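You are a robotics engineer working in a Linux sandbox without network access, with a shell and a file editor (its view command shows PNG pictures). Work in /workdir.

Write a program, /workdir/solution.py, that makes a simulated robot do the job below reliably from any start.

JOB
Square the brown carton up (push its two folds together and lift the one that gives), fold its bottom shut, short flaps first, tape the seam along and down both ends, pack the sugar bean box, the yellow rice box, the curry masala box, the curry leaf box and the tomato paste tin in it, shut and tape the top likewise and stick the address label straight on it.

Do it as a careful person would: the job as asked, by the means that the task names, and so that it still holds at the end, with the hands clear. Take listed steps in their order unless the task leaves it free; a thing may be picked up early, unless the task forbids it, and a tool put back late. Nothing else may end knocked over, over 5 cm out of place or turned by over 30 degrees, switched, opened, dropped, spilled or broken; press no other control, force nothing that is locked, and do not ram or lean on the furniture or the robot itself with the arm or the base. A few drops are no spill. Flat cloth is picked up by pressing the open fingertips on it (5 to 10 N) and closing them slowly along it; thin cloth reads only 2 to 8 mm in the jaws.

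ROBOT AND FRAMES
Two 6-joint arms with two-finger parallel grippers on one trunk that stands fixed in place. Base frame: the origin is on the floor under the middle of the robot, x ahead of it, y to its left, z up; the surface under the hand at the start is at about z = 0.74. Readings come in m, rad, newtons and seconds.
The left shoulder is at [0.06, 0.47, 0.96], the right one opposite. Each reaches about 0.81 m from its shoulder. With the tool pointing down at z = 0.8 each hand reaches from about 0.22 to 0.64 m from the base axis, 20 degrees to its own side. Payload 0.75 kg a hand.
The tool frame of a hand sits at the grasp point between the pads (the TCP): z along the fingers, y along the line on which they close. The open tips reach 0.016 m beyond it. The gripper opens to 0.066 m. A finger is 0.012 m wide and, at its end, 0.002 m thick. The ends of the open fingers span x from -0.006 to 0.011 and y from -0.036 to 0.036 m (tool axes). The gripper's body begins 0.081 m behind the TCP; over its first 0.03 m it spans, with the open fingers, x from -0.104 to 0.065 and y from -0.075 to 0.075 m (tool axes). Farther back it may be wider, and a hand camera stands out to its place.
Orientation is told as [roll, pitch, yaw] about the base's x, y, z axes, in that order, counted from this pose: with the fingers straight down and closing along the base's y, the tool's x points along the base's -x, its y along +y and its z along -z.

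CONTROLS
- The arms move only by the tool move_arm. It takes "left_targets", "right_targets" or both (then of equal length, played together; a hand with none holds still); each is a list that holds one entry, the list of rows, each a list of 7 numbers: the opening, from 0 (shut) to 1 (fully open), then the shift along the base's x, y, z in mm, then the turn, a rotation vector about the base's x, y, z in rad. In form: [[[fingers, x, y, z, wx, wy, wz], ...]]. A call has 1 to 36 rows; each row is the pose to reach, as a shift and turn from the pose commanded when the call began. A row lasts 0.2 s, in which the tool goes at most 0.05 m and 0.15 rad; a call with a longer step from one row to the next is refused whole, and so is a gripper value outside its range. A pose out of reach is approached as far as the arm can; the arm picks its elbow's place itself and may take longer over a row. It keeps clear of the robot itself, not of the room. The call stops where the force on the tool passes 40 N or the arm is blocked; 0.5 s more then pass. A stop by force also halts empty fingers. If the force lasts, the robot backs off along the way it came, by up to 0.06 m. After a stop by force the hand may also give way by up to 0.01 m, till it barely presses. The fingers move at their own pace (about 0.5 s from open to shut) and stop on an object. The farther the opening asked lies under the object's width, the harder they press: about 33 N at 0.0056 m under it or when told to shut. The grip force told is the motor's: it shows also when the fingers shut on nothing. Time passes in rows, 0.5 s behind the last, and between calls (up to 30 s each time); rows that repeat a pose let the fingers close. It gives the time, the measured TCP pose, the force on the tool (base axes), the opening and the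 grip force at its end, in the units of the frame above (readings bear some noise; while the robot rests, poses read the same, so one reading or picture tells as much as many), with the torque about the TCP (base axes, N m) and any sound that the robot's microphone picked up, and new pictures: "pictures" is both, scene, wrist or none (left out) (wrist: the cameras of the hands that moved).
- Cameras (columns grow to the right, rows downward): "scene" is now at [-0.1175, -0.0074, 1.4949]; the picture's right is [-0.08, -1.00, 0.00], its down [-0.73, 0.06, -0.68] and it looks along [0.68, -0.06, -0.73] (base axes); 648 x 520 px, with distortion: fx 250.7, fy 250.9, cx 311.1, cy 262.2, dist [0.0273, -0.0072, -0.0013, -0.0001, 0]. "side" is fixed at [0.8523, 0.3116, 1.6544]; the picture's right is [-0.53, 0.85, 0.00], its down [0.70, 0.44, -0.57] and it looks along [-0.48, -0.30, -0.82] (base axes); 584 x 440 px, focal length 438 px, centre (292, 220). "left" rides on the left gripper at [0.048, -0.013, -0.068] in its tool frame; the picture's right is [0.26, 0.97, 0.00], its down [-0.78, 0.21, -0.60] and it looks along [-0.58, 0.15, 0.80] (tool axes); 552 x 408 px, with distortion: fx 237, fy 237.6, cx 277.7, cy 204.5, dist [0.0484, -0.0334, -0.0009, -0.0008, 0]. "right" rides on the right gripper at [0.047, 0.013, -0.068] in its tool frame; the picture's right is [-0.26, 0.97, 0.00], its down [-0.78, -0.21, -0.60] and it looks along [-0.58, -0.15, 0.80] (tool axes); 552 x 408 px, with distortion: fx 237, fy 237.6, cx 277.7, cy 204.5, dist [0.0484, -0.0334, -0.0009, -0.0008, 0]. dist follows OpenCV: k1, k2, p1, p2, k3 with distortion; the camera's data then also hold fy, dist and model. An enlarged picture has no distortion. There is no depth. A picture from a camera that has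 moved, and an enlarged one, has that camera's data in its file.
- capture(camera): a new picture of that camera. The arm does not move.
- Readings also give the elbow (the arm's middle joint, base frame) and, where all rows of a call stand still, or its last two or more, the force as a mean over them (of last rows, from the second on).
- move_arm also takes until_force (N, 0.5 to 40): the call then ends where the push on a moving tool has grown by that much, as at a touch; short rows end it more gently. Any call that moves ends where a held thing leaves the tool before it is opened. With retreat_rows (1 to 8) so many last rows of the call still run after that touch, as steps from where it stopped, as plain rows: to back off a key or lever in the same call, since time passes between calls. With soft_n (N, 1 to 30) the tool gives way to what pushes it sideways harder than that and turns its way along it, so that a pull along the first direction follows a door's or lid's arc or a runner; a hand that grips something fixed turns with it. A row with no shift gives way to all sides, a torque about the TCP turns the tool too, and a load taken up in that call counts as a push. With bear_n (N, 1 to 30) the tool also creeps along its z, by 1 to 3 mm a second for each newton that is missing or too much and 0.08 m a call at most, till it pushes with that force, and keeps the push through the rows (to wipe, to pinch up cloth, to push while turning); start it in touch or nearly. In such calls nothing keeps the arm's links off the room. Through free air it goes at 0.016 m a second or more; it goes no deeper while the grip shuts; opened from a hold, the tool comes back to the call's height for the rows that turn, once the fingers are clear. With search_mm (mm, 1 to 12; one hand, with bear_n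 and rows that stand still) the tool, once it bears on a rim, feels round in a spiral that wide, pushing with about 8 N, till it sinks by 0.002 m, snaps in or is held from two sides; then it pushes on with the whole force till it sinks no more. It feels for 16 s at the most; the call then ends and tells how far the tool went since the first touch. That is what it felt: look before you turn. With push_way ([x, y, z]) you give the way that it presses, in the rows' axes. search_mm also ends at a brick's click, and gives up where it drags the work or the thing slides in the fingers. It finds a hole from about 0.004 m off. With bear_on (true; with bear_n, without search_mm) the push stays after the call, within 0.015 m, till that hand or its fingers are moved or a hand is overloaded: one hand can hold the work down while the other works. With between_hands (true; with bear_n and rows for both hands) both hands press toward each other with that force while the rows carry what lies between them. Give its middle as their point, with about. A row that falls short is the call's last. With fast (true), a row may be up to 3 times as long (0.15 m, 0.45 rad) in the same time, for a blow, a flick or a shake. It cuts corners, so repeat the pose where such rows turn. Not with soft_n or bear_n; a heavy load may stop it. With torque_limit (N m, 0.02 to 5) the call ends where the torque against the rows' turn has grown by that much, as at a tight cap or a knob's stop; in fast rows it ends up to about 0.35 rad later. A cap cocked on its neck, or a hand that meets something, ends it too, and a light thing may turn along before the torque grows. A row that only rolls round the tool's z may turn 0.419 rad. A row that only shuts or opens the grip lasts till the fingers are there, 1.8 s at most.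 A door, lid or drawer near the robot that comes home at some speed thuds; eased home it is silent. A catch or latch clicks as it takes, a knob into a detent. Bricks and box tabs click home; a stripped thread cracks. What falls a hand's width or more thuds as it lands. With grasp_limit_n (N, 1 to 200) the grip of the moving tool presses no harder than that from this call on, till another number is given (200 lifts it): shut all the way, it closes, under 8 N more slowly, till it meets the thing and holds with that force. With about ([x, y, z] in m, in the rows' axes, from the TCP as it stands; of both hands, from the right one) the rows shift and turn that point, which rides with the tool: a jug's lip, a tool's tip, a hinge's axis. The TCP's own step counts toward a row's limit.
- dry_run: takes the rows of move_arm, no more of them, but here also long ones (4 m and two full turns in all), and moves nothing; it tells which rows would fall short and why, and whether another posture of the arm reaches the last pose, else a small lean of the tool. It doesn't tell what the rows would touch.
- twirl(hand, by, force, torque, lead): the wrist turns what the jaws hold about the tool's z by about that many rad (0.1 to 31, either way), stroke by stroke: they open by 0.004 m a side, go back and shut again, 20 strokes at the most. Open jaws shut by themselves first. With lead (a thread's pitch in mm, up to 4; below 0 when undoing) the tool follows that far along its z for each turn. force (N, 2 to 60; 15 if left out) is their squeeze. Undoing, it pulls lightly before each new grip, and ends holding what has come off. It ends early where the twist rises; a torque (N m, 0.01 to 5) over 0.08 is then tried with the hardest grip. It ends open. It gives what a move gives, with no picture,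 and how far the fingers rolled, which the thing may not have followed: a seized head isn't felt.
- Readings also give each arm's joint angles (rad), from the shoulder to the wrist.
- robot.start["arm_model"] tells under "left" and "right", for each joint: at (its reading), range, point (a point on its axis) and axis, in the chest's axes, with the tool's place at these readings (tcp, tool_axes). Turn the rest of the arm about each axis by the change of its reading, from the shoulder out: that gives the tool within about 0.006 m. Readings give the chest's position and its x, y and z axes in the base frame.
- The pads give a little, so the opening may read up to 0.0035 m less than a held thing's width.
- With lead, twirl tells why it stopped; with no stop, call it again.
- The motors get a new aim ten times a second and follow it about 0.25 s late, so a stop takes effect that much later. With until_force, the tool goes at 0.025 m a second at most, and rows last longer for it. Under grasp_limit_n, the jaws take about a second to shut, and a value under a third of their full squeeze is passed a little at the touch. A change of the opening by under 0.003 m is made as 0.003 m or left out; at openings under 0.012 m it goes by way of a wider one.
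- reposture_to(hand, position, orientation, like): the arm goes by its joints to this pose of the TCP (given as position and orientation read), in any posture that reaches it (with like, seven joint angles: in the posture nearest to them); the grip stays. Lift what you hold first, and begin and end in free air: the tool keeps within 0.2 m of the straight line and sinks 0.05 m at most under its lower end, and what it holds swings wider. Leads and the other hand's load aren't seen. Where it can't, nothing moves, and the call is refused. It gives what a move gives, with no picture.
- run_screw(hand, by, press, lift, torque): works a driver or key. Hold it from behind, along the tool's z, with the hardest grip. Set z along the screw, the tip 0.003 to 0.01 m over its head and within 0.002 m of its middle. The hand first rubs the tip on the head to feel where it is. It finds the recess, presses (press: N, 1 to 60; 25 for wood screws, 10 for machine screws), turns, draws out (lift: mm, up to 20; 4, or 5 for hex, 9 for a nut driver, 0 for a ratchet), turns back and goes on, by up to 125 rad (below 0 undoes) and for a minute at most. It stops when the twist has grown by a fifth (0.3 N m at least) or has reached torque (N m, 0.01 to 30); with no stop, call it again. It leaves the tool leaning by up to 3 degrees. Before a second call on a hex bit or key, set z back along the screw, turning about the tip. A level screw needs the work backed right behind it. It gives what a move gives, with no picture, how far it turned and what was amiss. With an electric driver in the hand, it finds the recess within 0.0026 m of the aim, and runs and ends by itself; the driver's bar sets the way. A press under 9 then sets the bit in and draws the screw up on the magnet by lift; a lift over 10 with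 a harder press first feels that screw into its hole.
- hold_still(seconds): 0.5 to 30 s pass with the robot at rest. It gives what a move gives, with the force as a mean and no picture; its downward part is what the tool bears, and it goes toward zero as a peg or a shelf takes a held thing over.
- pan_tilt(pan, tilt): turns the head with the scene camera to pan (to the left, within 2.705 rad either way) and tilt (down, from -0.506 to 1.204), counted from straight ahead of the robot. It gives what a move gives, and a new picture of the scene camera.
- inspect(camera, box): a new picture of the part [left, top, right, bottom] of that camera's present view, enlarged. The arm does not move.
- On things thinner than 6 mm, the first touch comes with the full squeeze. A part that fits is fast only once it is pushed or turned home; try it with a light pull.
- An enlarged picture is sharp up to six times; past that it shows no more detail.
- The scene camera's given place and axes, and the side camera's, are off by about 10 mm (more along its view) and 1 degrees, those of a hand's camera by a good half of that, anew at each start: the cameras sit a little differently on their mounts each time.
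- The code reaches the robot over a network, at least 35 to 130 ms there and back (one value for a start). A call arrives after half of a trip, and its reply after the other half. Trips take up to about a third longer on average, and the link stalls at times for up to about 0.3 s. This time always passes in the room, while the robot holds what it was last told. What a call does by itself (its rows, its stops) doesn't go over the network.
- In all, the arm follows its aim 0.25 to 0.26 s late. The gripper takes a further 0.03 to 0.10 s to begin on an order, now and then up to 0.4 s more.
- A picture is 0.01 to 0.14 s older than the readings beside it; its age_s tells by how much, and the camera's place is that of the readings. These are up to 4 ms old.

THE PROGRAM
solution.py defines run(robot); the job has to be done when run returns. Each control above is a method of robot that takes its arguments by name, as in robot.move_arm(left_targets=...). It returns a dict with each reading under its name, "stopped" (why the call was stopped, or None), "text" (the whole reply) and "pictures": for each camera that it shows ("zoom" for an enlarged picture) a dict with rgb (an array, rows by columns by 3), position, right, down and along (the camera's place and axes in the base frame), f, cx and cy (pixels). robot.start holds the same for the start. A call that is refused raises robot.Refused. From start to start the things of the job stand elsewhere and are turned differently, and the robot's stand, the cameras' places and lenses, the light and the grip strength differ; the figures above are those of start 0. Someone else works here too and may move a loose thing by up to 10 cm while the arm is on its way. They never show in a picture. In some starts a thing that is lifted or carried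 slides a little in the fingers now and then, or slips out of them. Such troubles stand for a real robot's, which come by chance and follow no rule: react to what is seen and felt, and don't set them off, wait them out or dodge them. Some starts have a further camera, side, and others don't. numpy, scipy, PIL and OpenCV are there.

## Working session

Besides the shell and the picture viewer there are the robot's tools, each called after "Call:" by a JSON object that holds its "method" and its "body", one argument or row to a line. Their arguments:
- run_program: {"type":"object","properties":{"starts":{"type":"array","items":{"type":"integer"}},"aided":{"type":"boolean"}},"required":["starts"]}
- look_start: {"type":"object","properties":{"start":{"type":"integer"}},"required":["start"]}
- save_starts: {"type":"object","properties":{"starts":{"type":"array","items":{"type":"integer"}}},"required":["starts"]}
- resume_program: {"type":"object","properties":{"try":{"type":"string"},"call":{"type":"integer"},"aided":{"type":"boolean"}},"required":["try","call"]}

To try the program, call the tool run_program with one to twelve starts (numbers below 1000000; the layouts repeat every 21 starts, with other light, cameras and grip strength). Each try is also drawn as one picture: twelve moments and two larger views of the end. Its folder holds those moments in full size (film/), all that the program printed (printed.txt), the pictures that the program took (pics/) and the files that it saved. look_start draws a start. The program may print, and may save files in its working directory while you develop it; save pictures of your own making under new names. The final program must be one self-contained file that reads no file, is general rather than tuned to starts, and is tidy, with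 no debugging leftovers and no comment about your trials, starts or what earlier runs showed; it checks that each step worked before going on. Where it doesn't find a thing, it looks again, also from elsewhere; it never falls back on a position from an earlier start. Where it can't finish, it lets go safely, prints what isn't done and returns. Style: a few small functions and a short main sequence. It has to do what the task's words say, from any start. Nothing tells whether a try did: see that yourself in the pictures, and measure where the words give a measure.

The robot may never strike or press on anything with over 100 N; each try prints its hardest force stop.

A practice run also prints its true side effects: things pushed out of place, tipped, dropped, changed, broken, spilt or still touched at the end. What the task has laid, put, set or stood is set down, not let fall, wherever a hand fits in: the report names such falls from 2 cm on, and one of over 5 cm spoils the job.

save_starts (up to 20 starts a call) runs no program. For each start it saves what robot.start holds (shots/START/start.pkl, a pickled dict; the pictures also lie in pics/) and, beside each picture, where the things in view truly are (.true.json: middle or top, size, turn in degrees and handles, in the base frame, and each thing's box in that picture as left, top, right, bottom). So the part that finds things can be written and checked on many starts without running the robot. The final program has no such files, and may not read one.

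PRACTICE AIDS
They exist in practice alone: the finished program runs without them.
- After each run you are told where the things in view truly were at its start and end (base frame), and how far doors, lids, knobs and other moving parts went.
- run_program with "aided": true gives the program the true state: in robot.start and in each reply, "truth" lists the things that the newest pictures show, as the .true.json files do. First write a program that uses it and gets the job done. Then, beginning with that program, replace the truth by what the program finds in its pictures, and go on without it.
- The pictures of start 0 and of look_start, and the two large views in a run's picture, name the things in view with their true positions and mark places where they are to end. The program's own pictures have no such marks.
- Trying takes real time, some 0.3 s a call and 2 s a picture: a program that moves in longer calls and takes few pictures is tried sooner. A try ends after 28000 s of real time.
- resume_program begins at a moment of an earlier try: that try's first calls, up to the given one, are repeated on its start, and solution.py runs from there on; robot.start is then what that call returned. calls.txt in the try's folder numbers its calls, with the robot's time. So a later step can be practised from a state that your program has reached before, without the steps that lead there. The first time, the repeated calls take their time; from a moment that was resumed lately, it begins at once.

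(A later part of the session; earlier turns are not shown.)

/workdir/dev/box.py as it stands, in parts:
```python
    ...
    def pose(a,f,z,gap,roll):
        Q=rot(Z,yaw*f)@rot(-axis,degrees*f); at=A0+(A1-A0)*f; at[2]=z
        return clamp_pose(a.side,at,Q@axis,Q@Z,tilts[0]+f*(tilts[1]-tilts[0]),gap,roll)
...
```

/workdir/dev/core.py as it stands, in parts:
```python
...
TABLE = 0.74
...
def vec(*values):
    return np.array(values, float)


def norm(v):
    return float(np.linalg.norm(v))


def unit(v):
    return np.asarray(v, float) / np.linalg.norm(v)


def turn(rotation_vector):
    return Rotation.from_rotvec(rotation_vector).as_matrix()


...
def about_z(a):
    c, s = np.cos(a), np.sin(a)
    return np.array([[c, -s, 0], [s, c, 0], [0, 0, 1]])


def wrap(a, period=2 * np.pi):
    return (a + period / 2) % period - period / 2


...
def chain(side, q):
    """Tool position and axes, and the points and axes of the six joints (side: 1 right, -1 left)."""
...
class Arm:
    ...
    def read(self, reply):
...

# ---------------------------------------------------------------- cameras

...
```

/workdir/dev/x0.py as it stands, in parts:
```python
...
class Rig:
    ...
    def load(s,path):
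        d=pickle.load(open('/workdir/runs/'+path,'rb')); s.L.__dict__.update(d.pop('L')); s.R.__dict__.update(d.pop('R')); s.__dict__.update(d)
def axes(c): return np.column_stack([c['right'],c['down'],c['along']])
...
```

```bash
cd /workdir && for f in e7 e9 e24 e28 e31 e32; do echo "## $f"; cat dev/$f.py; done; echo; cat tmp/cal2.py; cat tmp/col.py; cat dev/fake.py; cat mont.py
```

```text
## e7
def run(robot):
    g=DRig(robot); L,R=g.arms; park(g)
    C,u,n=flat_truth(g)
    lf=C-u*.122; rf=C+u*.292
    RL=tool(-Z+u*.5,-u); RR=tool(-Z-u*.5,-u)
    tl=lambda p:p-.016*RL[:,2]; tr=lambda p:p-.016*RR[:,2]
    g.move({L:[(tl(lf-u*.015+Z*.12),RL,0),(tl(lf-u*.015+Z*.03),)],R:[(tr(rf+u*.015+Z*.12),RR,0),(tr(rf+u*.015+Z*.03),)]},free=True)
    g.move({L:[(tl(lf-u*.015-Z*.007),)],R:[(tr(rf+u*.012),)]},speed=.05); g.show('down')
    pl,pr=[vec(*h.aim_p[:2],h.p[2]) for h in (L,R)]
    g.move({L:[(pl+Z*.002,)],R:[(pr+Z*.002,)]}); g.save()
    for hl,hr in ((.0015,.008),(.0015,.0095),(.0015,.0065),(.003,.008)):
        g.move({L:[(pl+Z*hl,)],R:[(pr+Z*hr,)]},speed=.05); g.settle(L,R,within=.001)
        for k in range(12):
            d=.006 if k<1 else .002
            g.move({L:[(L.aim_p+u*d+Z*(pl[2]+hl-L.p[2]),)],R:[(R.aim_p-u*d+Z*(pr[2]+hr-R.p[2]),)]},speed=.03)
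            if min(-L.force@u,R.force@u)>20: break
        g.show(f'push {hl} {hr} {k}'); g.zoom('scene',rf,.06); g.ang()
        for k in range(3):
            g.shift(R,Z*.007-u*.001,speed=.03); g.snap('scene'); g.ang(f'{R.force} {R.p[2]-pr[2]:.4f}')
        if g.T['left wall']['now']>4: g.save(); break
        g.shift(R,-Z*.02,speed=.03); g.move({L:[(pl+Z*hl,)],R:[(pr+Z*hr,)]},speed=.05)
## e9
def run(robot):
    g=DRig(robot,'010_start11/ck27'); L,R=g.arms
    C,u,n=flat_truth(g)
    hinge=C+u*.12+Z*.0035; RR=R.aim_R
    tip0=R.p+.016*R.R[:,2]
    t0=np.radians(9.1); off=tip0-(hinge+.17*(u*np.cos(t0)+Z*np.sin(t0)))
    def at(th,r=.17,inn=0):
        t=np.radians(th); return hinge+r*(u*np.cos(t)+Z*np.sin(t))+off-u*inn-.016*RR[:,2]
    look=lambda tag:(g.zoom('scene',C+u*.02+Z*.08,.3),g.ang(tag),g.show(tag,R))
    g.move({R:[(at(15,inn=.008),),(at(22,inn=.006),),(at(30,.168,inn=.005),),(at(40,.167,.003),),(at(50,.166),)]},speed=.04)
    tip=L.p+.016*L.R[:,2]; RL=tool(-Z+u*.9,-u)
    g.go(L,tip+u*.004+Z*.008-.016*RL[:,2],RL,spin=.3); look(50); g.show('',L)
    def arc(a,b,r=.166): g.move({R:[(at(t,r),) for t in np.linspace(a,b,int(abs(a-b)/8)+2)[1:]]},speed=.06)
    arc(50,75); look(75)
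    arc(75,90,.16); look(90); g.show('',L)
    g.go(L,L.aim_p-u*.08+Z*.1); g.go(L,vec(.33,.42,1.05),DOWN); look('free')
    g.save()
    arc(90,120,.162); look(120); g.save()
    arc(120,90,.17); look(90)
    arc(90,70,.17); look(70)
    arc(70,50,.17); look(50)
## e24
def run(robot):
    g=DRig(robot,'033_start11/ck77'); L,R=g.arms
    top,m=rim_truth(g); fold_flaps(g,top,m)
    g.go(R,vec(.33,-.42,1.05),DOWN)
    top,m=rim_truth(g); w=np.cross(m,Z); Rt=camera_up(-Z-.3*m,w,m); p=top+m*.08-.016*Rt[:,2]
    g.reach(L,[(p+Z*.08,Rt),(p,Rt)],1.,height=1.04); g.zoom('scene',top,.2); g.snap('left')
    for z in (.03,.012,.003,-.003,-.009):
        g.go(L,p+Z*z,speed=.05); g.snap('scene'); g.ang(f'{z} {(L.p-p).round(3)} {L.force}')
    g.zoom('scene',top,.2); g.snap('left'); g.save()
## e28
def run(robot):
    g=DRig(robot,'037_start11/ck119'); L,R=g.arms
    top,m=rim_truth(g); g.shift(L,-Z*.005,speed=.03); w=np.cross(m,Z); far=top-m*.122+Z*.0025
    take_gun3(g); Rt=R.aim_R
    g.anchor(R,vec(.36,-.36,1.02),Rt,R.q); g.show('up',R); gun_measure(g)
    p,Ru=gun_pose(g,far-m*.04-Z*.045,m,3); q=R.posture([(p,Ru),gun_pose(g,far+m*.25,m,55)])[0]; p1=p+vec(-.05,-.17,.04)
    g.anchor(R,p1,Ru,joints_for(1,p1,Ru,q)); g.show('upright',R); gun_measure(g)
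    g.go(R,*gun_pose(g,far-m*.04-Z*.045,m,3),speed=.1,free=True); g.settle(R); gun_measure(g); g.k['far']=far,m; g.save()
    g.zoom('scene',far+Z*.1,.2); g.snap('right')
## e31
def run(robot):
    g=DRig(robot,'041_start11/ck139'); L,R=g.arms; far,m,w,to=tape_tools(g)
    to(-.016,-.048,3,say=0); to(.012,-.048,3)
    to(.012,-.012,3); to(.012,-.001,5,say=0); to(.014,.002,8,say=0); to(.03,-.006,10,say=0); to(.08,-.006,10)
    g.shift(L,Z*.05,speed=.06); Rp=camera_up(-Z-.35*w,m,w); q=far+m*.055+w*.05-.016*Rp[:,2]; g.go(L,vec(.38,.3,1.02)); g.glide(L,q+Z*.06+w*.2,Rp)
    to(.16,-.006,15); to(.23,-.006,25)
    g.go(L,q+Z*.03,free=True); g.go(L,q-Z*.016,speed=.05); g.show('pin',L); g.save()
    to(.245,-.004,30); to(.252,-.004,35); to(.254,-.012,45); to(.244,-.025,50); to(.238,-.035,50); to(.238,-.052,50,.14); g.save()
    for a in (44,38,32,26): to(.238,-.052,a)
    to(.29,-.045,35); to(.31,.03,50,.14); gun_measure(g)
## e32
def run(robot):
    g=DRig(robot,'045_start11/ck153'); L,R=g.arms; far,m,w,to=tape_tools(g)
    to(.255,-.004,25); to(.27,-.004,30); to(.272,-.008,45,.14); to(.262,-.02,50); to(.246,-.02,50); to(.238,-.025,50); to(.238,-.055,50,.14); g.save()
    for a in (44,38,32,26): to(.238,-.055,a)
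    to(.29,-.045,35); to(.31,.03,50,.14); gun_measure(g)

import sys,pickle; sys.path.insert(0,'/workdir/dev')
from core import *
np.set_printoptions(precision=2,suppress=True,linewidth=200)
out=pickle.load(open('/workdir/tmp/cal.pkl','rb'))
def prep(h,V):
    a=Arm(h,1 if h=='right' else -1)
    for d in V:
        d['own']=a.terms(d['q'],np.zeros(6))[1]
        d['t']=d['R'].T@(d['pic']['position']-d['p']); d['A']=d['R'].T@camera_axes(d['pic'])
        d['lag']=joints_for(a.side,*d['sent'],d['q'])-d['q']
    return a.side
def cam(side,d,P):
    q=d['q']+P['off']+P['comp']*d['own']+P['back']*np.tanh(d['own']/P.get('w',.02))+P['lag']*d['lag']+P['sin']*np.sin(d['q'])+P['cos']*np.cos(d['q'])+P['gain']*d['q']
    p,R,pts,ax=chain(side,q)
    p=p+P['len'][0]*unit(pts[2]-pts[0])+P['len'][1]*unit(pts[3]-pts[2])
    B=turn(P['base'][3:]); p=pts[0]+B@(p-pts[0])+P['base'][:3]; R=B@R
    A=R@turn(P['mount'][3:])@d['A']
    return dict(d['pic'],position=p+R@(d['t']+P['mount'][:3]),right=A[:,0],down=A[:,1],along=A[:,2])
SIG=dict(off=[.03]*6,mount=[.01]*3+[.02]*3,comp=[1e-9,.003,.005,.02,.02,1e-9],back=[1e-9,.01,.01,.01,.01,1e-9],lag=[.5]*6,base=[.005]*3+[.01]*3,sin=[.01]*6,cos=[.01]*6,gain=[.01]*6,len=[.003]*6)
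def fit(side,V,keys):
    def P(x):
        r={k:np.zeros(6) for k in SIG}; r.update({k:x[6*i:6*i+6]*SIG[k] for i,k in enumerate(keys)}); return r
    def res(x):
        p=P(x); return np.concatenate([((project(cam(side,d,p),d['obs'][0][::4])-d['obs'][1][::4])*d['obs'][2][::4]).sum(1) for d in V]+[x*.5])
    r=least_squares(res,np.zeros(6*len(keys)),loss='soft_l1'); return P(r.x),np.sqrt(np.mean(r.fun**2))
if __name__=='__main__':
  for (run,h),V in out.items():
    V=[d for d in V if d['n']>100 and d['e']<.35]; side=prep(h,V)
    tc=np.array([d['x'][:3]+np.cross(d['x'][3:],d['p']-d['pic']['position']) for d in V])
    print(run,h,len(V),'raw tcp rms',np.sqrt((tc**2).sum(1).mean())*1000)
    for keys in (['mount'],['off','mount'],['off','mount','comp'],['off','mount','back'],['off','mount','comp','back'],['off','mount','comp','back','lag'],['off','mount','comp','back','base'],['off','mount','comp','back','gain'],['off','mount','comp','back','sin','cos']):
        p,e=fit(side,V,keys); print('  ',keys[2:],round(e,2),*([f'{k} {p[k]*1000}' for k in keys] if len(keys)==4 and keys[-1]=='back' else []))
import pickle,json,glob
exec(open('dev/core.py').read())
np.set_printoptions(precision=2,suppress=True,linewidth=200)
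def truth(s):
    T={t['name']:t for f in sorted(glob.glob(f'/workdir/shots/{s}/pics/*.true.json')) for t in json.load(open(f))['things']}
    i=T['brown carton inside']; a=np.radians(i['yaw']); u=vec(np.cos(a),np.sin(a),0); n=np.cross(Z,u); C=vec(*i['top'])+.045*n; C[2]=.74
    return T,C,u,n
if __name__=='__main__':
  for s in range(20):
    st=pickle.load(open(f'shots/{s}/start.pkl','rb')); pic=st['pictures']['scene']; T,C,u,n=truth(s)
    g=np.array([[x,y,.74] for x in np.arange(.3,.62,.01) for y in np.arange(-.5,.55,.01)])
    c=sample(pic['rgb'].astype(np.float32),project(pic,g)); sat=(c.max(1)-c.min(1))/c.max(1)
    t=np.median(c[(sat<.3)&(c.max(1)>np.percentile(c.max(1),30))],0)
    def hsv(p):
        k=np.median(sample(pic['rgb'].astype(np.float32),project(pic,p)),0)/t
        return cv2.cvtColor(k.astype(np.float32)[None,None],cv2.COLOR_RGB2HSV)[0,0]
    card=hsv(np.array([C+a*u+b*n for a in np.linspace(-.1,.25,9) for b in np.linspace(-.11,0,5)]))
    print(s,t.round(),card,round(pic['f']),pic['position'],st['head pan, tilt'],T['sugar bean box']['centre'][2],T['address label']['centre'][2],'side' in st['pictures'],round(st['pictures']['left']['f']),st['pictures']['left']['rgb'].shape,pic['rgb'].shape)
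# offline reach check: python3 dev/fake.py  (exec this, then call job functions with FakeRig())
import builtins
def log(*a): print(*a)
class FakeRobot:
    Refused=RuntimeError
class FakeRig(Rig):
    def __init__(s):
        s.left,s.right=Arm('left',-1),Arm('right',1); s.arms=(s.left,s.right); s.k={}; s.worst=9; s.robot=FakeRobot()
        for a in s.arms: s.anchor(a,vec(.33,-.42*a.side,1.05),DOWN,np.zeros(6)+[.2,0,1.5,0,1.5,0]); a.force=np.zeros(3); a.width=.003
    def put(s,a,q):
        a.aim_at(q); a.q=q; a.p,a.R=a.aim_p,a.aim_R; m=a.margin(q)
        if m<s.worst: s.worst=m; s.where=(a.name,a.p.round(3),q.round(2))
    def anchor(s,a,p=None,R=None,like=None): s.put(a,joints_for(a.side,a.aim_p if p is None else p,a.aim_R if R is None else R,a.q if like is None else like))
    def play(s,rows,**o):
        for a in rows:
            for q,g,w in rows[a]: s.put(a,q); a.grip=g
        return True
    def move(s,paths,**o): o['free']=False; return Rig.move(s,paths,**o)
    def settle(s,*a,**k): pass
    def call(s,*a,**k): pass
    def __getattr__(s,n):
        if n in('call','snap','ang','show','save','zoom','thing'): return lambda *a,**k:None
        raise AttributeError(n)
import sys,glob,cv2,numpy as np,os
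# mont.py run pattern cols width
run=sorted(glob.glob('/workdir/runs/*'),key=os.path.getmtime)[-1] if sys.argv[1]=='last' else glob.glob('/workdir/runs/'+sys.argv[1]+'*')[0]
fs=[]
for pat in sys.argv[2].split(','): fs+=sorted(glob.glob(run+'/'+(pat if '/' in pat else 'pics/'+pat)+('' if pat.endswith('g') else '*.png')))
cols=int(sys.argv[3]) if len(sys.argv)>3 else 3; W=int(sys.argv[4]) if len(sys.argv)>4 else 480; H=int(W*.78)
ims=[]
if os.path.exists('/workdir/tmp/m.png'): os.remove('/workdir/tmp/m.png')
for f in fs:
    im=cv2.imread(f)
    if os.environ.get('UP') and os.path.exists(f[:-4]+'.json'):
        import json; c=json.load(open(f[:-4]+'.json')); c=c.get('camera',c) if isinstance(c.get('camera'),dict) else c
        a=np.degrees(np.arctan2(c['right'][2],-c['down'][2]))
        if abs(a)>8 and abs(c['along'][2])<.9: im=cv2.warpAffine(im,cv2.getRotationMatrix2D((im.shape[1]/2,im.shape[0]/2),a,1),im.shape[1::-1])
    k=min(W/im.shape[1],H/im.shape[0]); im=cv2.resize(im,None,fx=k,fy=k,interpolation=cv2.INTER_AREA)
    g=np.clip(110/max(im.mean(),1),1,1.8); im=np.clip(255*(im/255.)**(1/g**.8),0,255).astype(np.uint8)
    c=np.zeros((H,W,3),np.uint8); c[:im.shape[0],:im.shape[1]]=im[:H,:W]
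    cv2.putText(c,os.path.basename(f)[:-4],(3,14),0,.5,(0,255,255),1); ims.append(c)
while len(ims)%cols: ims.append(np.zeros((H,W,3),np.uint8))
cv2.imwrite('/workdir/tmp/m.png',np.vstack([np.hstack(ims[i:i+cols]) for i in range(0,len(ims),cols)])); print(run,len(fs))
```

View /workdir/start0/pics/000_scene.png

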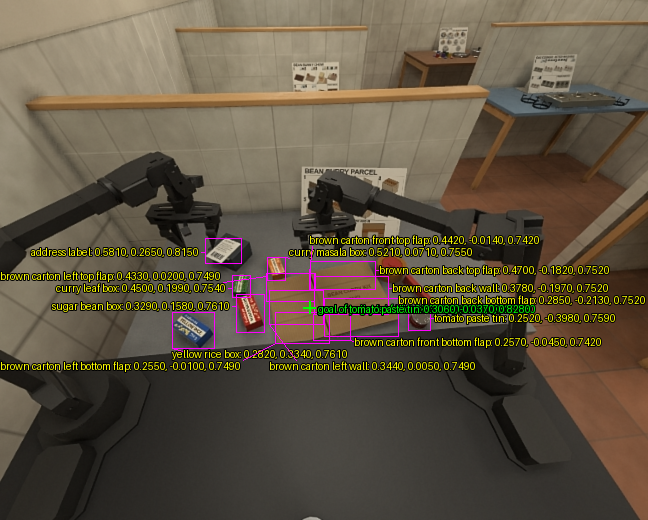

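```bash
cd /workdir && f=$(grep -l "D.pkl" dev/e*.py); echo $f; cat $f; cat tmp/cal1.py; python3 -c "
import pickle,json
st=pickle.load(open('shots/3/start.pkl','rb')); print({k:(v if k!='rgb' else v.shape) for k,v in st['pictures']['left'].items()})
T={t['name']:t for f in ['scene','left','right'] for t in json.load(open('shots/3/pics/000_%s.true.json'%f))['things']} if 0 else None
import glob; print(glob.glob('shots/3/pics/*'))
"; nproc; free -g | head -2
```

```text
dev/e11.py dev/e17.py dev/e3.py dev/e4.py
def cam_pose(arm,g,target,direction,dist,up):
    c=g.cams[arm.name]; R0=g.R0[arm.name]; p0=g.p0[arm.name]
    A=R0.T@camera_axes(c); t=R0.T@(c['position']-p0)
    z=unit(direction); y=unit(-up+np.dot(up,z)*z); Rc=np.column_stack([np.cross(y,z),y,z])
    R=Rc@A.T; return target-dist*z-R@t,R
def run(robot):
    g=DRig(robot); L,R=g.arms
    g.R0={a.name:a.R.copy() for a in g.arms}; g.p0={a.name:a.p.copy() for a in g.arms}
    park(g); g.snap('scene'); t=g.T['red tape gun']; log(t)
    c=vec(*t['centre']); a=np.radians(t['yaw']); d=vec(np.cos(a),np.sin(a),0); e=np.cross(Z,d)
    D=[]
    for tgt,dr,dist in ((c,-Z,.30),(c+d*.12,-Z,.17),(c+d*.02,-Z,.19),(c-d*.1,-Z,.19),(c+d*.12,-Z+e*.7,.18),(c+d*.12,-Z-e*.6,.2),(c-d*.03,-Z+e*.9,.24)):
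        best=None
        for y in range(0,360,15):
            p,Rr=cam_pose(R,g,tgt,dr,dist,rot(Z,y)@d); q=joints_for(1,p,Rr); m=min(joint_margin(q),.5)-.05*np.abs(q[3:]).sum()
            if best is None or m>best[0]: best=(m,p,Rr)
        g.anchor(R,best[1]+Z*.03,best[2]); g.go(R,best[1],free=True); g.show(f'{best[0]:.2f}',R)
        D.append(g.snap('right')); D.append(g.snap('right',[126,93,426,315]))
    pickle.dump((t,D),open('D.pkl','wb'))
def run(robot):
    g=DRig(robot); L,R=g.arms; park(g)
    C,u,n=flat_truth(g); M=C+u*.085; rs=np.random.RandomState(1); D=[]
    D.append(dict(kind='scene',pic=g.snap('scene')))
    T=dict(g.T)
    for a in g.arms:
        views=[]
        while len(views)<36:
            az=rs.uniform(0,2*np.pi); el=np.radians(rs.uniform(35,90)); d=vec(np.cos(az)*np.cos(el),np.sin(az)*np.cos(el),-np.sin(el))
            p,Rt=cam_pose(g,a,M+vec(*rs.uniform(-.06,.06,2),0),d,rs.uniform(.27,.38),up=unit(rs.randn(3)))
            q=joints_for(a.side,p,Rt)
            if len(views)%2: q=wrap(q*[1,1,1,1,-1,1]+[0,0,0,np.pi,0,np.pi])
            w=p-.2*Rt[:,2]
            if joint_margin(q)>.12 and p[2]>.93 and w[2]>.95 and p[0]<.58 and p[0]>.2 and w[0]<.58 and w[0]>.12 and p[1]*a.side<.15 and w[1]*a.side<.15: views.append((p,Rt,q))
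        cur=a.q
        while views:
            k=min(range(len(views)),key=lambda k:norm(views[k][2]-cur)); p,Rt,cur=views.pop(k)
            try: g.anchor(a,p,Rt,cur)
            except robot.Refused as e: log('refused',str(e)[:100]); continue
            D.append(dict(kind=a.name,pic=g.snap(a.name),q=a.q.copy(),p=a.p.copy(),R=a.R.copy(),aim=a.aim_q.copy(),sent=a.sent,f=a.force))
        g.anchor(a,vec(.33,-.42*a.side,1.05),DOWN,joints_for(a.side,vec(.33,-.42*a.side,1.05),DOWN))
    pickle.dump((D,T),open('D.pkl','wb'))
def run(robot):
    g=Rig(robot); L,R=g.L,g.R
    rng=np.random.default_rng(1); D=[]
    def rec(kind,pic=None):
        D.append(dict(kind=kind,n=g.n,pic=pic,**{h.name:dict(h.__dict__) for h in (L,R)}))
    rec('start')
    park={L:(vec(.3,.5,1.05),DOWN),R:(vec(.3,-.5,1.05),DOWN)}
    c=vec(*g.T['brown carton']['centre'])+vec(0,-.085,0)
    for h,o in ((L,R),(R,L)):
        s=SIDE[h.name]
        g.move({o:[park[o]]}); rec('park')
        k=0
        while k<14:
            p=c+vec(rng.uniform(-.12,.1),-s*rng.uniform(-.03,.22),rng.uniform(.17,.32))
            look=unit(c+rng.normal(0,.03,3)-p)
            z=unit(look+rng.normal(0,.2,3)); Rm=tool(z,rot(Z,rng.uniform(-80,80))@Y)
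            ax=Rm@vec(-.58,-s*.15,.8); Rm=turn(np.cross(ax,look)*.9)@Rm
            q=ik(h.name,p,Rm)
            if q is None or np.any(q<LIM[:,0]+.2) or np.any(q>LIM[:,1]-.2) or q[4]<.35 or q[2]<.6 or abs(q[3])>1.7 or abs(q[5])>2.4: continue
            k+=1
            g.go(h,p,Rm,hold=1); rec('move',g.snap(h.name))
            for j in range(2):
                g.go(h,h.cp+rng.normal(0,.012,3),turn(rng.normal(0,.03,3))@h.cR); rec('small')
            g.call('hold_still',seconds=1); rec('still')
        g.move({h:[park[h]]}); rec('park')
    rec('scene',g.zoom('scene',c,.26))
    pickle.dump((D,g.T),open('D.pkl','wb'))
def run(robot):
    g=Rig(robot); L,R=g.L,g.R
    rng=np.random.default_rng(2); D=[]
    def rec(kind): D.append(dict(kind=kind,n=g.n,**{h.name:dict(h.__dict__) for h in (L,R)}))
    for h in (L,R):
        p=vec(.35,-.4*SIDE[h.name],1.05)
        r=g.call('reposture_to',hand=h.name,position=list(p),orientation=[0,0,0]); h.cp,h.cR=p,DOWN; g.show('rep',[h]); log(r['stopped'],r['text'].split('\n')[-1])
    rec('start')
    lo=vec(-.1,-.3,.7,-1.2,.4,-1.5); hi=vec(.7,.95,2.2,1.2,1.7,1.5)
    for k in range(45):
        P={}
        for h in (L,R):
            while 1:
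                q=rng.uniform(lo,hi) if k%3==0 else ik(h.name,h.cp,h.cR)+rng.choice([-1,1],6)*vec(.04,.08,.08,.06,.06,.06)
                p,Rm,_,_=fk(h.name,q)
                if .9<p[2]<1.15 and -SIDE[h.name]*p[1]>.13 and .25<p[0]<.6 and Rm[2,2]<-.2 and q[2]>.5 and q[4]>.25 and abs(p[1])<.55: break
            P[h]=[(p,Rm,0)]
        g.move(P,hold=1); rec('move')
    c=vec(*g.T['brown carton']['centre'])
    g.move({L:[(c+vec(-.03,.08,.1),DOWN)],R:[(vec(.3,-.4,1.),DOWN)]})
    for h,p in ((L,c+vec(-.03,.08,0)),(R,c+vec(-.03,-.25,0))):
        g.go(h,p+Z*.1,DOWN); g.go(h,p+Z*.04)
        for dz in (.02,.01,0,-.01,-.02,-.03,-.02,-.01,0,.01,.02,.03,.04):
            g.go(h,p+Z*dz,hold=2,v=.05); g.show(dz,[h]); rec('press')
        g.go(h,p+Z*.2-Y*SIDE[h.name]*.1)
    pickle.dump((D,g.T),open('D.pkl','wb'))
import sys,pickle; sys.path.insert(0,'/workdir/dev')
from core import *
np.set_printoptions(precision=4,suppress=True,linewidth=200)
def segs():
    S=[]
    for s in(1,-1):
        S+=[((-.115,s*.1365,.004),(.045,s*.1365,.004),(0,s,0)),((.06,s*.1365,.013),(.285,s*.1365,.013),(0,s,0))]
    S+=[((-.1215,-.045,.005),(-.1215,.045,.005),(-1,0,0)),((.2915,-.045,.012),(.2915,.045,.012),(1,0,0))]
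    for s in(1,-1):
        S+=[((-.118,s*.06,.005),(-.118,s*.13,.005),(-1,0,0)),((.288,s*.06,.012),(.288,s*.13,.012),(1,0,0))]
    return S
def model(T):
    c=T['brown carton']; a=np.radians(c['yaw']); u=vec(np.cos(a),np.sin(a),0); n=np.cross(Z,u); C=vec(*c['centre']); C[2]=.74
    B=np.array([u,n,Z]); P=[];N=[]
    for a,b,o in segs():
        a,b,o=map(np.array,(a,b,o)); k=int(np.linalg.norm(b-a)/.005)
        P+=[C+(a+(b-a)*t)@B for t in np.linspace(0,1,k)]; N+=[np.cross(Z,o)@B]*k
    return np.array(P),np.array(N)
def feats(rgb):
    f=cv2.GaussianBlur(rgb.astype(np.float32),(0,0),.7); return (f[...,0]-f[...,2]), f.sum(2)/3
def search(cc,P,N,img,lum,rng,mask):
    H,W=img.shape
    uv=project(cc,P); t=project(cc,P+N*.001)-uv; t/=np.linalg.norm(t,axis=1)[:,None]; nn=np.c_[-t[:,1],t[:,0]]
    s=np.arange(-rng-3,rng+3.1,.5); pts=uv[:,None]+nn[:,None]*s[None,:,None]
    pr=sample(img,pts); m=sample(mask,pts)
    gr=pr[:,:-4]-pr[:,4:]; gr[(np.maximum(m[:,:-4],m[:,4:])>0)]=0; gr[:,:4]=0; gr[:,-4:]=0
    k=gr.argmax(1); i=np.arange(len(k)); ok=(gr[i,k]>14)&(uv>6).all(1)&(uv<[W-6,H-6]).all(1)&(m[:,len(s)//2]==0)
    a,b,c=gr[i,k-1],gr[i,k],gr[i,np.minimum(k+1,gr.shape[1]-1)]; sub=np.clip(.5*(a-c)/np.minimum(a-2*b+c,-1e-6),-1,1)*.5
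    return ok,uv+nn*(s[k+2]+sub)[:,None],nn
def fitcam(c,T,mask,x=None,ranges=(25,15,8,5,3,3)):
    P,N=model(T); img,lum=feats(c['rgb']); x=np.zeros(6) if x is None else x
    mv=lambda x:moved_camera(c,x[:3],x[3:])
    for rng in ranges:
        ok,tg,nn=search(mv(x),P,N,img,lum,rng,mask)
        f=lambda x:np.r_[((project(mv(x),P[ok])-tg[ok])*nn[ok]).sum(1),x[:3]/.03,x[3:]/.1]
        r=least_squares(f,x,loss='cauchy',f_scale=max(.7,rng/5)); x=r.x
    good=np.abs(r.fun[:-6])<1
    return x,good.sum(),np.median(np.abs(r.fun)),(P[ok][good],tg[ok][good],nn[ok][good])
if __name__=='__main__':
  out={}
  for run in ('026_start11','026_start5','026_start2'):
    D,T=pickle.load(open(f'/workdir/runs/{run}/D.pkl','rb'))
    for h in ('left','right'):
        V=[d for d in D if d['kind']==h]
        lum=np.percentile([feats(d['pic']['rgb'])[1] for d in V],80,axis=0)
        mask=cv2.dilate((lum<.62*np.median(lum[:150])).astype(np.uint8),np.ones((7,7))).astype(np.float32)
        cv2.imwrite(f'/workdir/tmp/mask_{h}.png',mask*255)
        for d in V:
            x,n,e,obs=fitcam(d['pic'],T,mask); c=d['pic']
            tcp=x[:3]+np.cross(x[3:],d['p']-c['position'])
            c=dict(c); c.pop('rgb'); out.setdefault((run,h),[]).append(dict(d,pic=c,x=x,n=n,e=e,obs=obs))
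            if run=='026_start5' and h=='right': print(h[0],'tcp',np.round(tcp*1000),'tool',np.round(np.degrees(d['R'].T@x[3:]),1),n,round(e,2),np.round(d['q'],1))
  pickle.dump(out,open('/workdir/tmp/cal.pkl','wb'))
{'position': array([0.324 , 0.4307, 1.0532]), 'right': array([-0.2549,  0.9669,  0.0029]), 'down': array([0.7805, 0.2041, 0.5908]), 'along': array([ 0.5707,  0.1528, -0.8068]), 'f': 237.0, 'cx': 277.7, 'cy': 204.5, 'fy': 237.6, 'dist': array([ 0.0484, -0.0334, -0.0009, -0.0008,  0.    ]), 'model': 'radial', 'age_s': 0.128, 'rgb': (408, 552, 3)}
['shots/3/pics/000_scene.png', 'shots/3/pics/000_left.json', 'shots/3/pics/000_left.png', 'shots/3/pics/000_side.true.json', 'shots/3/pics/000_scene.json', 'shots/3/pics/000_scene.true.json', 'shots/3/pics/000_right.true.json', 'shots/3/pics/000_right.png', 'shots/3/pics/000_left.true.json', 'shots/3/pics/000_side.json', 'shots/3/pics/000_right.json', 'shots/3/pics/000_side.png']
2
               total        used        free      shared  buff/cache   available
Mem:               3           0           3           0           0           3
```

```bash
cd /workdir && python3 - <<'E'
import re
s=open('dev/core.py').read()
i=s.index('# ---------------------------------------------------------------- cameras')
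open('dev/core_old.py','w').write(s)
open('dev/core.py','w').write(s[:i].rstrip()+'\n')
E
cat > dev/vision.py <<'E'


# ---------------------------------------------------------------- pictures

class View:
    """An undistorted picture and the pose of its camera."""

    def __init__(self, picture):
        self.f, self.centre = picture['f'], vec(picture['cx'], picture['cy'])
        self.position = vec(*picture['position'])
        self.axes = np.column_stack([picture['right'], picture['down'], picture['along']])
        self.rgb = np.float32(picture['rgb'])
        self.size = vec(*self.rgb.shape[1::-1])
        if 'dist' in picture:
            cx, cy = self.centre - 0.5
            lens, ideal = (vec([self.f, 0, cx], [0, fy, cy], [0, 0, 1]) for fy in (picture.get('fy', self.f), self.f))
            self.rgb = cv2.undistort(self.rgb, lens, vec(*picture['dist']), None, ideal)

    def balance(self, white):
        """Hue, saturation and brightness, with the given colour as grey of brightness 1."""
        smooth = cv2.GaussianBlur(self.rgb, (0, 0), 0.8) / np.float32(white)
        self.hue, self.saturation, self.value = cv2.split(cv2.cvtColor(smooth, cv2.COLOR_RGB2HSV))
        return self

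    def placed(self, position, axes):
        view = copy.copy(self)
        view.position, view.axes = position, axes
        return view

    def project(self, points):
        d = (points - self.position) @ self.axes
        return self.centre + self.f * d[..., :2] / np.maximum(d[..., 2:], 0.01)

    def on_level(self, pixels, z):
        xy = (np.asarray(pixels, float) - self.centre) / self.f
        ray = xy @ self.axes[:, :2].T + self.axes[:, 2]
        return self.position + ray * (z - self.position[2]) / np.minimum(ray[..., 2:], -0.01)

    def scale(self, point):
        """Pixels to the metre at a point."""
        return self.f / max((point - self.position) @ self.axes[:, 2], 0.03)

    def shows(self, pixels, border=3):
        return ((pixels > border) & (pixels < self.size - border)).all(-1)

    def colour(self, hue, within, saturation, most=1.0, value=0.3):
        return ((np.abs(wrap(self.hue - hue, 360)) < within) & (self.saturation > saturation)
                & (self.saturation <= most) & (self.value > value))

    def robot(self):
        return (self.value < 0.36) & (self.saturation < 0.25)


def sample(image, pixels):
    grid = np.float32(pixels).reshape(-1, pixels.shape[-2], 2) - np.float32(0.5)
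    values = cv2.remap(np.float32(image), grid[..., 0], grid[..., 1], cv2.INTER_LINEAR)
    return values.reshape(pixels.shape[:-1] + image.shape[2:])


def table_grid(step):
    x, y = np.meshgrid(np.arange(0.1, 0.76, step), np.arange(-0.7, 0.7, step), indexing='ij')
    return np.stack([x, y, np.full_like(x, TABLE)], -1)


def table_colour(views):
    grid = table_grid(0.01)[20:52, 20:125].reshape(-1, 3)
    c = np.concatenate([sample(v.rgb, v.project(grid))[v.shows(v.project(grid))] for v in views]) + 1
    grey = c[np.ptp(c, axis=1) < 0.3 * c.max(1)]
    return np.median(grey[grey.max(1) >= np.percentile(grey.max(1), 30)], 0)


def morph(mask, operation, pixels):
    size = 2 * max(int(round(pixels / 2)), 1) + 1
    return cv2.morphologyEx(np.uint8(mask), operation, cv2.getStructuringElement(cv2.MORPH_ELLIPSE, (size, size)))


def blobs(mask):
    """Outlines of the mask's patches, the largest first."""
    found = cv2.findContours(np.uint8(mask), cv2.RETR_EXTERNAL, cv2.CHAIN_APPROX_NONE)[0]
    return sorted(found, key=cv2.contourArea, reverse=True)


def hull(pixels):
    return cv2.convexHull(np.float32(pixels).clip(-9999, 9999))[:, 0]


def painted(view, parts):
    mask = np.zeros(view.rgb.shape[:2], np.uint8)
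    for part in parts:
        cv2.fillConvexPoly(mask, np.int32(16 * hull(view.project(part)) - 8), 1, shift=4)
    return mask


def outline(view, parts):
    """Points on the outline of a shape made of convex parts, as weights of its corners, and their outward normals."""
    pixels = view.project(np.concatenate(parts))
    edges, first = [], 0
    for part in parts:
        ring = first + cv2.convexHull(np.float32(pixels[first:first + len(part)]), returnPoints=False).ravel()
        edges += zip(ring, np.roll(ring, -1))
        first += len(part)
    step = np.clip(np.ptp(pixels, axis=0).max() / 50, 1.5, 7)
    weights, normals = [], []
    for i, j in edges:
        d = pixels[j] - pixels[i]
        count = min(int(round(norm(d) / step)), 200)
        for t in (np.arange(count) + 0.5) / max(count, 1):
            weights.append(np.bincount([i, j], [1 - t, t], len(pixels)))
            normals.append(unit([d[1], -d[0]]))
    weights, normals = np.reshape(weights, (-1, len(pixels))), np.reshape(normals, (-1, 2))
    at = view.project(weights @ np.concatenate(parts))
    free = view.shows(at) & (sample(painted(view, parts), at + 3 * normals) < 0.1)
    return weights[free], normals[free]


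def match(view, mask, parts, reach):
    """For points of the shape's outline, the nearest edge of the mask; also how many points are not hidden."""
    weights, normals = outline(view, parts)
    if len(weights) == 0:
        return weights, normals, normals, 0
    corners = np.concatenate(parts)
    at = view.project(weights @ corners)
    span = max(int(reach * view.scale(corners.mean(0))), 3)
    steps = np.arange(-span, span + 1.0)
    line = at[:, None] + steps[:, None] * normals[:, None]
    inside = sample(cv2.GaussianBlur(np.float32(mask), (0, 0), 1), line) - 0.5
    hidden = (sample(morph(view.robot(), cv2.MORPH_DILATE, 6), line) > 0) | ~view.shows(line)
    cost = np.where((inside[:, :-1] >= 0) & (inside[:, 1:] < 0) & ~hidden[:, 1:], np.abs(steps[:-1] + 0.5), np.inf)
    i = np.flatnonzero(np.isfinite(cost.min(1)))
    k = cost.argmin(1)[i]
    edge = line[i, k] + normals[i] * (inside[i, k] / (inside[i, k] - inside[i, k + 1]))[:, None]
    return weights[i], normals[i], edge, np.sum(~hidden[:, span])


def fit(views, masks, shape, guess, spread, reaches=(0.03, 0.015, 0.008, 0.004), place=None):
    """Numbers for which the shape's outline lies on the edges of the masks, and the share of it that does.

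    With place, the numbers also set the cameras' poses."""
    x = guess = vec(*guess)
    seen = place or (lambda _: views)

    def misses(x):
        corners = np.concatenate(shape(x))
        return np.concatenate([((v.project(weights @ corners) - edge) * normals).sum(1) / s
                               for v, s, (weights, normals, edge, _) in zip(seen(x), scales, matches)])

    for reach in reaches:
        scales = [v.scale(np.concatenate(shape(x)).mean(0)) for v in seen(x)]
        matches = [match(v, mask, shape(x), reach) for v, mask in zip(seen(x), masks)]
        for _ in range(4):
            miss = misses(x)
            slope = np.column_stack([(misses(x + 1e-3 * d) - miss) / 1e-3 for d in np.diag(spread)])
            weight = 1 / (1 + (miss / (reach / 4)) ** 2) / (reach / 2) ** 2
            x = x - spread * np.linalg.solve(slope.T * weight @ slope + np.eye(len(x)),
                                             slope.T * weight @ miss + (x - guess) / spread)
    return x, np.sum(np.abs(misses(x)) < reaches[-1] / 2) / max(sum(m[3] for m in matches), 30)


# ---------------------------------------------------------------- shapes

def heading(yaw):
    return vec(np.cos(yaw), np.sin(yaw), 0)


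def block(xs, ys, zs):
    return vec(*[(x, y, z) for x in xs for y in ys for z in zs])


def drum(x, y, radius, zs):
    return vec(*[vec(x, y, z) + radius * heading(a) for a in np.arange(24) * np.pi / 12 for z in zs])


def on_table(parts, pose):
    """The parts of a shape at a pose (x, y, yaw) on the table."""
    return [part @ about_z(pose[2]).T + vec(pose[0], pose[1], TABLE) for part in parts]


def card_mask(view):
    return morph(view.colour(33, 11, 0.24, 0.58), cv2.MORPH_CLOSE, view.f / 45)


FLAT = [block((-0.1215, 0.05), (-0.1365, 0.1365), (0.001,)), block((0.05, 0.2915), (-0.1365, 0.1365), (0.002,))]
FLAT[0] = np.r_[FLAT[0], FLAT[0] + np.outer([0.005, 0.005, 0.011, 0.011], Z)]
FLAT[1] = np.r_[FLAT[1], FLAT[1] + 0.0105 * Z]


def find_flat(view):
    """Pose of the flat carton's front wall: the best place for its rectangle on a plan of the table."""
    grid = table_grid(0.005)
    plan = sample(card_mask(view), view.project(grid))
    x, y = np.meshgrid(*[np.arange(-52, 53) * 0.005] * 2, indexing='ij')
    best = (0, None)
    for yaw in np.radians(np.arange(-180, 0, 3)):
        c, s = heading(yaw)[:2]
        cover = cv2.filter2D(plan, -1, np.float32((np.abs(c * x + s * y) < 0.206) & (np.abs(c * y - s * x) < 0.136)),
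                             borderType=cv2.BORDER_CONSTANT)
        middle = grid.reshape(-1, 3)[cover.argmax()]
        best = max(best, (cover.max(), (*(middle - 0.085 * heading(yaw))[:2], yaw)), key=lambda b: b[0])
    return vec(*best[1])
E
cat > tmp/v1.py <<'E'
import copy,pickle,time,sys
exec(open('dev/core.py').read()); exec(open('dev/vision.py').read())
np.set_printoptions(precision=3,suppress=True,linewidth=200)
def load(run):
    D,T=pickle.load(open(f'runs/{run}/D.pkl','rb')); V={}
    for d in D:
        v=View(d['pic']); V.setdefault(d['kind'],[]).append(v)
        if 'q' in d: v.q=d['q']; v.hand=(d['R'].T@(v.position-d['p']),d['R'].T@v.axes)
    for k in V:
        w=table_colour(V[k][:8])
        for v in V[k]: v.balance(w)
    return V,T
def overlay(v,mask,parts=None):
    im=np.clip(v.rgb*1.2,0,255).astype(np.uint8)[...,::-1].copy()
    cv2.drawContours(im,cv2.findContours(np.uint8(mask),cv2.RETR_LIST,cv2.CHAIN_APPROX_NONE)[0],-1,(0,255,0),1)
    im[v.robot()]=im[v.robot()]//2+np.uint8([90,0,0])
    if parts is not None:
        w,n=outline(v,parts)
        for p in v.project(w@np.concatenate(parts)): cv2.circle(im,tuple(int(a) for a in p),1,(255,0,255),-1)
    return im
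def sheet(ims,cols,W=480,name='tmp/m.png'):
    H=int(W*.76); ims=[cv2.resize(i,(W,H),interpolation=cv2.INTER_AREA) for i in ims]
    while len(ims)%cols: ims.append(ims[0]*0)
    cv2.imwrite(name,np.vstack([np.hstack(ims[i:i+cols]) for i in range(0,len(ims),cols)]))
if __name__=='__main__':
    ims=[]
    for run in ('026_start11','026_start5','026_start2'):
        V,T=load(run); s=V['scene'][0]; t=time.time(); g=find_flat(s); print(g,T['brown carton']['centre'],np.radians(T['brown carton']['yaw']),time.time()-t)
        x,sup=fit([s],[card_mask(s)],lambda x:on_table(FLAT,x),g,vec(.03,.03,.1)); print(x,sup,time.time()-t)
        print([table_colour([v]).round() for v in V['left'][:30:5]])
        ims+=[overlay(s,card_mask(s),on_table(FLAT,x))]+[overlay(v,card_mask(v),on_table(FLAT,x)) for v in (V['left'][3],V['right'][20])]
    sheet(ims,3,520)
E
python3 tmp/v1.py
```

```text
[ 0.36   0.065 -1.571] [0.376, 0.075, 0.742] -1.5707963267948966 0.15933728218078613
[ 0.36   0.075 -1.561] 0.4405594405594406 0.17952418327331543
[array([ 91.,  98., 100.], dtype=float32), array([120., 128., 131.], dtype=float32), array([113., 121., 123.], dtype=float32), array([107., 114., 115.], dtype=float32), array([ 96., 103., 105.], dtype=float32), array([109., 117., 120.], dtype=float32)]
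[ 0.452  0.064 -1.414] [0.451, 0.085, 0.742] -1.413716694115407 0.15259146690368652
[ 0.449  0.071 -1.418] 0.46808510638297873 0.1732161045074463
[array([117., 113., 105.], dtype=float32), array([125., 121., 112.], dtype=float32), array([103.,  99.,  91.], dtype=float32), array([129., 125., 115.], dtype=float32), array([112., 109., 100.], dtype=float32), array([109., 105.,  97.], dtype=float32)]
[ 0.342 -0.036 -1.414] [0.361, -0.011, 0.742] -1.413716694115407 0.13425135612487793
[ 0.338 -0.032 -1.418] 0.7375886524822695 0.15476107597351074
[array([146., 142., 136.], dtype=float32), array([150., 149., 143.], dtype=float32), array([159., 157., 152.], dtype=float32), array([151., 149., 144.], dtype=float32), array([163., 161., 157.], dtype=float32), array([154., 153., 148.], dtype=float32)]
```

View /workdir/tmp/m.png

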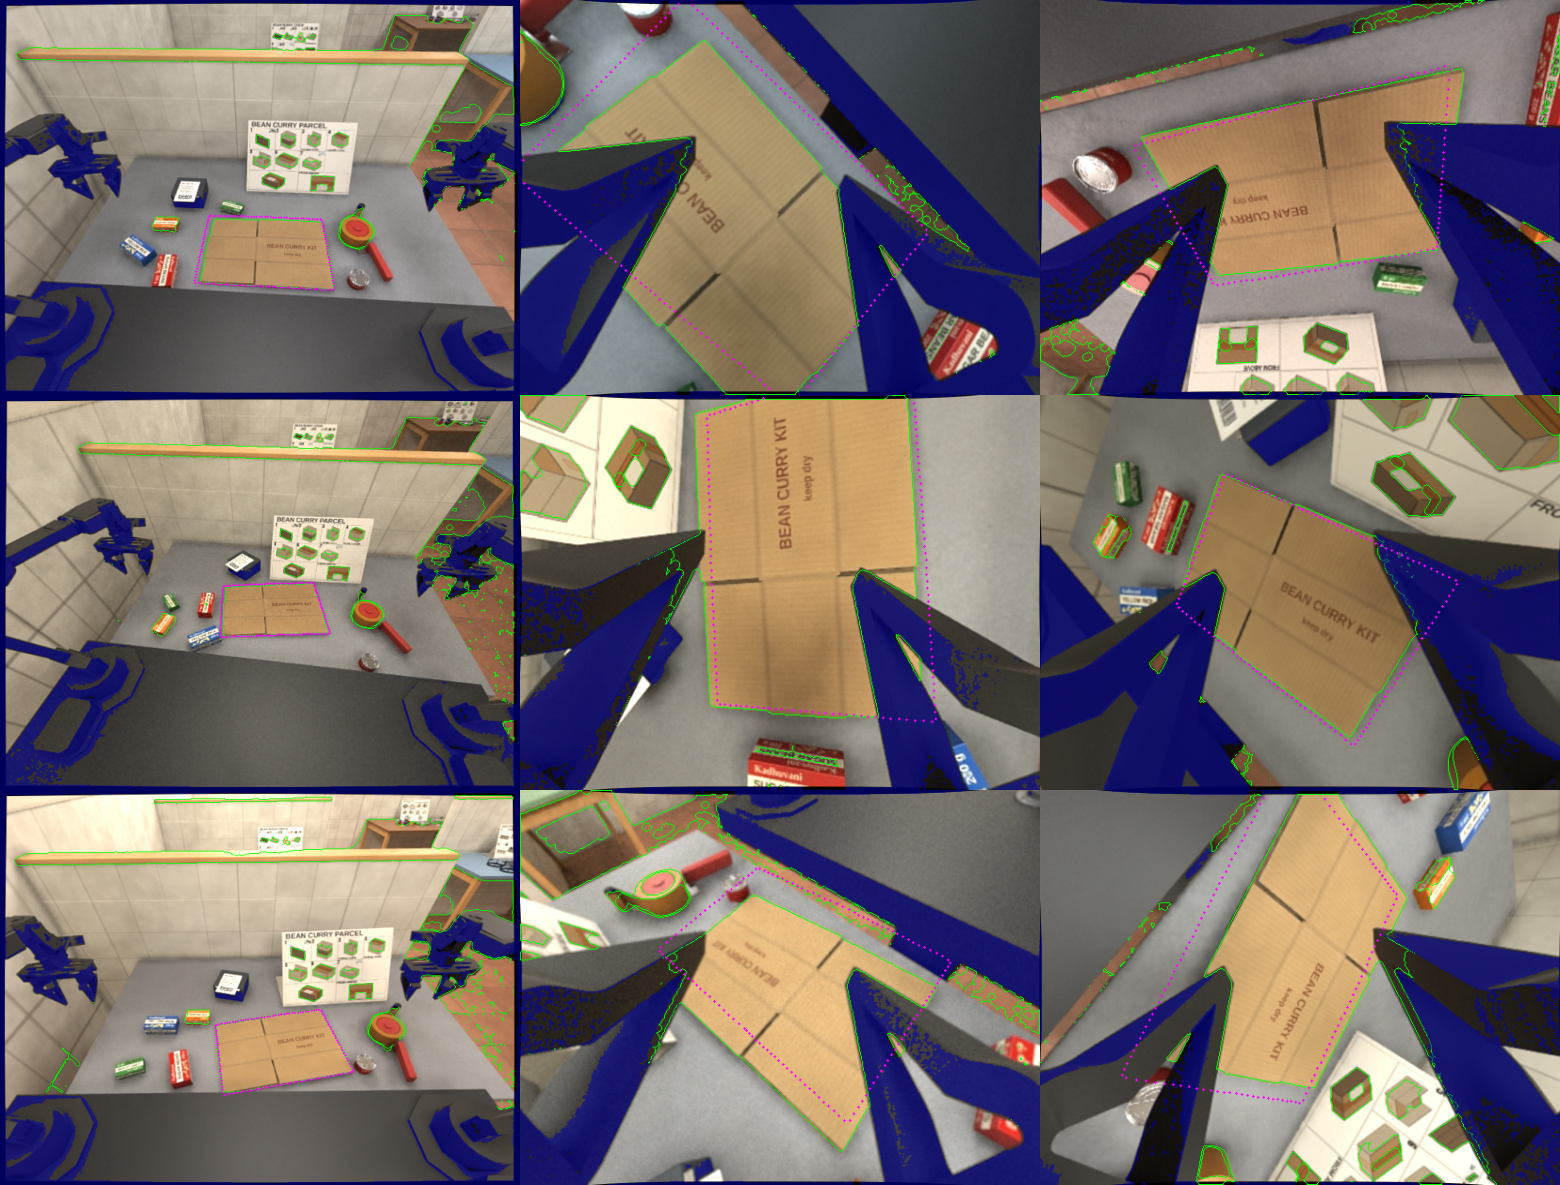

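```bash
cd /workdir && sed -i 's/return (self.value < 0.36) \& (self.saturation < 0.25)/return (self.value < 0.47) \& (self.saturation < 0.25)/' dev/vision.py && cat > tmp/v2.py <<'E'
exec(open('tmp/v1.py').read().split("if __name__")[0])
def solve(s,VL,VR):
    views=[s]+VL+VR
    def place(x):
        out=[s.placed(s.position+x[3:6],turn(x[6:9])@s.axes)]
        for side,V,y in ((-1,VL,x[9:21]),(1,VR,x[21:33])):
            for v in V:
                p,R=chain(side,v.q+y[:6])[:2]; out.append(v.placed(p+R@(v.hand[0]+y[6:9]),R@turn(y[9:])@v.hand[1]))
        return out
    sp=np.r_[.03,.03,.1,[.012]*3,[.02]*3,([.04]*6+[.005]*3+[.008]*3)*2]
    return fit(views,[card_mask(v) for v in views],lambda x:on_table(FLAT,x),np.r_[find_flat(s),np.zeros(30)],sp,(.08,.05,.03,.015,.008,.004,.003),place),place
rs=np.random.RandomState(0)
for run in ('026_start11','026_start5','026_start2'):
    V,T=load(run); s=V['scene'][0]; c=T['brown carton']; tr=vec(*c['centre'][:2],np.radians(c['yaw']))
    t=time.time(); (x0,sup),place=solve(s,V['left'],V['right']); print(run,'all',(x0[:3]-tr)*1000,round(sup,2),round(time.time()-t,1),'\n',x0[3:9]*1000,x0[9:21]*1000,x0[21:]*1000)
    for n in (6,9,12):
        E=[]
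        for k in range(3):
            t=time.time(); (x,sup),pl=solve(s,*[[V[h][i] for i in rs.choice(len(V[h]),n,replace=False)] for h in('left','right')])
            e=[norm(chain(sd,v.q+x[o:o+6])[0]-chain(sd,v.q+x0[o:o+6])[0]) for sd,h,o in((-1,'left',9),(1,'right',21)) for v in V[h]]
            P=vec(.35,0,.93); px=place(x0)[0].project(P)
            E.append((np.mean(e)*1000,np.max(e)*1000,norm(x[:2]-tr[:2])*1000,sup,norm(pl(x)[0].on_level(px,.93)-P)*1000))
        print(n,round(time.time()-t,1),np.round(E,1).tolist())
E
python3 tmp/v2.py
```

```text
026_start11 all [ 2.034 -0.474 -4.55 ] 0.61 6.3 
 [-2.744  0.688 27.393 15.101 -7.887 -8.724] [-37.576 -13.136  12.776  97.427 -10.276  28.431   5.246   4.235  -5.005  -0.619  -2.293  -1.56 ] [ 11.412   2.928  -6.744 -56.589  13.874  -4.992  -8.261   0.244   3.904   5.259  11.461   0.186]
6 1.1 [[1.4, 2.6, 3.0, 0.7, 2.6], [1.4, 3.0, 2.5, 0.7, 0.8], [4.3, 5.6, 7.1, 0.7, 4.3]]
9 1.5 [[2.0, 2.7, 1.2, 0.6, 2.0], [1.3, 1.9, 3.1, 0.6, 0.6], [1.1, 1.5, 2.3, 0.6, 0.7]]
12 2.0 [[1.7, 2.2, 3.7, 0.6, 1.8], [0.6, 1.1, 1.3, 0.6, 1.0], [1.4, 1.8, 3.8, 0.6, 1.3]]
026_start5 all [-4.03   4.7    3.785] 0.57 6.0 
 [-10.426   9.129  19.276   8.891   3.275  10.697] [-17.078  -5.843  13.382  10.461  32.601  -1.335   2.052   3.015  -1.588   3.159  -6.799  -0.699] [ 18.537   0.594  -7.789 -12.815  -2.641  50.723  -3.122   6.566   1.495   4.529   8.573   0.975]
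6 1.2 [[1.5, 1.9, 8.9, 0.6, 2.8], [2.2, 4.1, 4.1, 0.7, 2.9], [3.5, 4.1, 11.1, 0.6, 4.2]]
9 1.6 [[3.3, 4.6, 6.5, 0.6, 3.4], [3.9, 4.8, 10.6, 0.6, 3.4], [3.4, 4.3, 3.7, 0.6, 3.1]]
12 2.2 [[1.8, 2.6, 6.3, 0.6, 2.1], [2.0, 2.9, 6.4, 0.6, 0.8], [1.8, 2.7, 8.9, 0.6, 2.2]]
026_start2 all [1.31  2.62  9.293] 0.58 6.9 
 [24.759  5.194  1.614 12.85   1.888 18.943] [-26.261   1.478 -11.148  49.919  35.409  11.217   6.057  -1.201  -6.058 -12.925   1.947  -0.797] [ 10.173  -4.74   -1.435 -23.014 -13.664  -3.756   1.198   2.785  -2.285   0.233  -9.042  -1.38 ]
6 1.3 [[3.3, 4.4, 4.8, 0.6, 5.7], [1.8, 3.1, 5.3, 0.7, 2.7], [3.1, 5.4, 5.5, 0.6, 3.2]]
9 1.7 [[1.7, 2.1, 3.9, 0.6, 3.0], [2.2, 2.9, 2.4, 0.6, 2.4], [3.3, 4.2, 4.2, 0.6, 1.7]]
12 2.2 [[2.8, 3.4, 2.5, 0.6, 2.1], [2.3, 3.2, 4.9, 0.6, 2.6], [3.0, 4.6, 6.9, 0.6, 4.4]]
```

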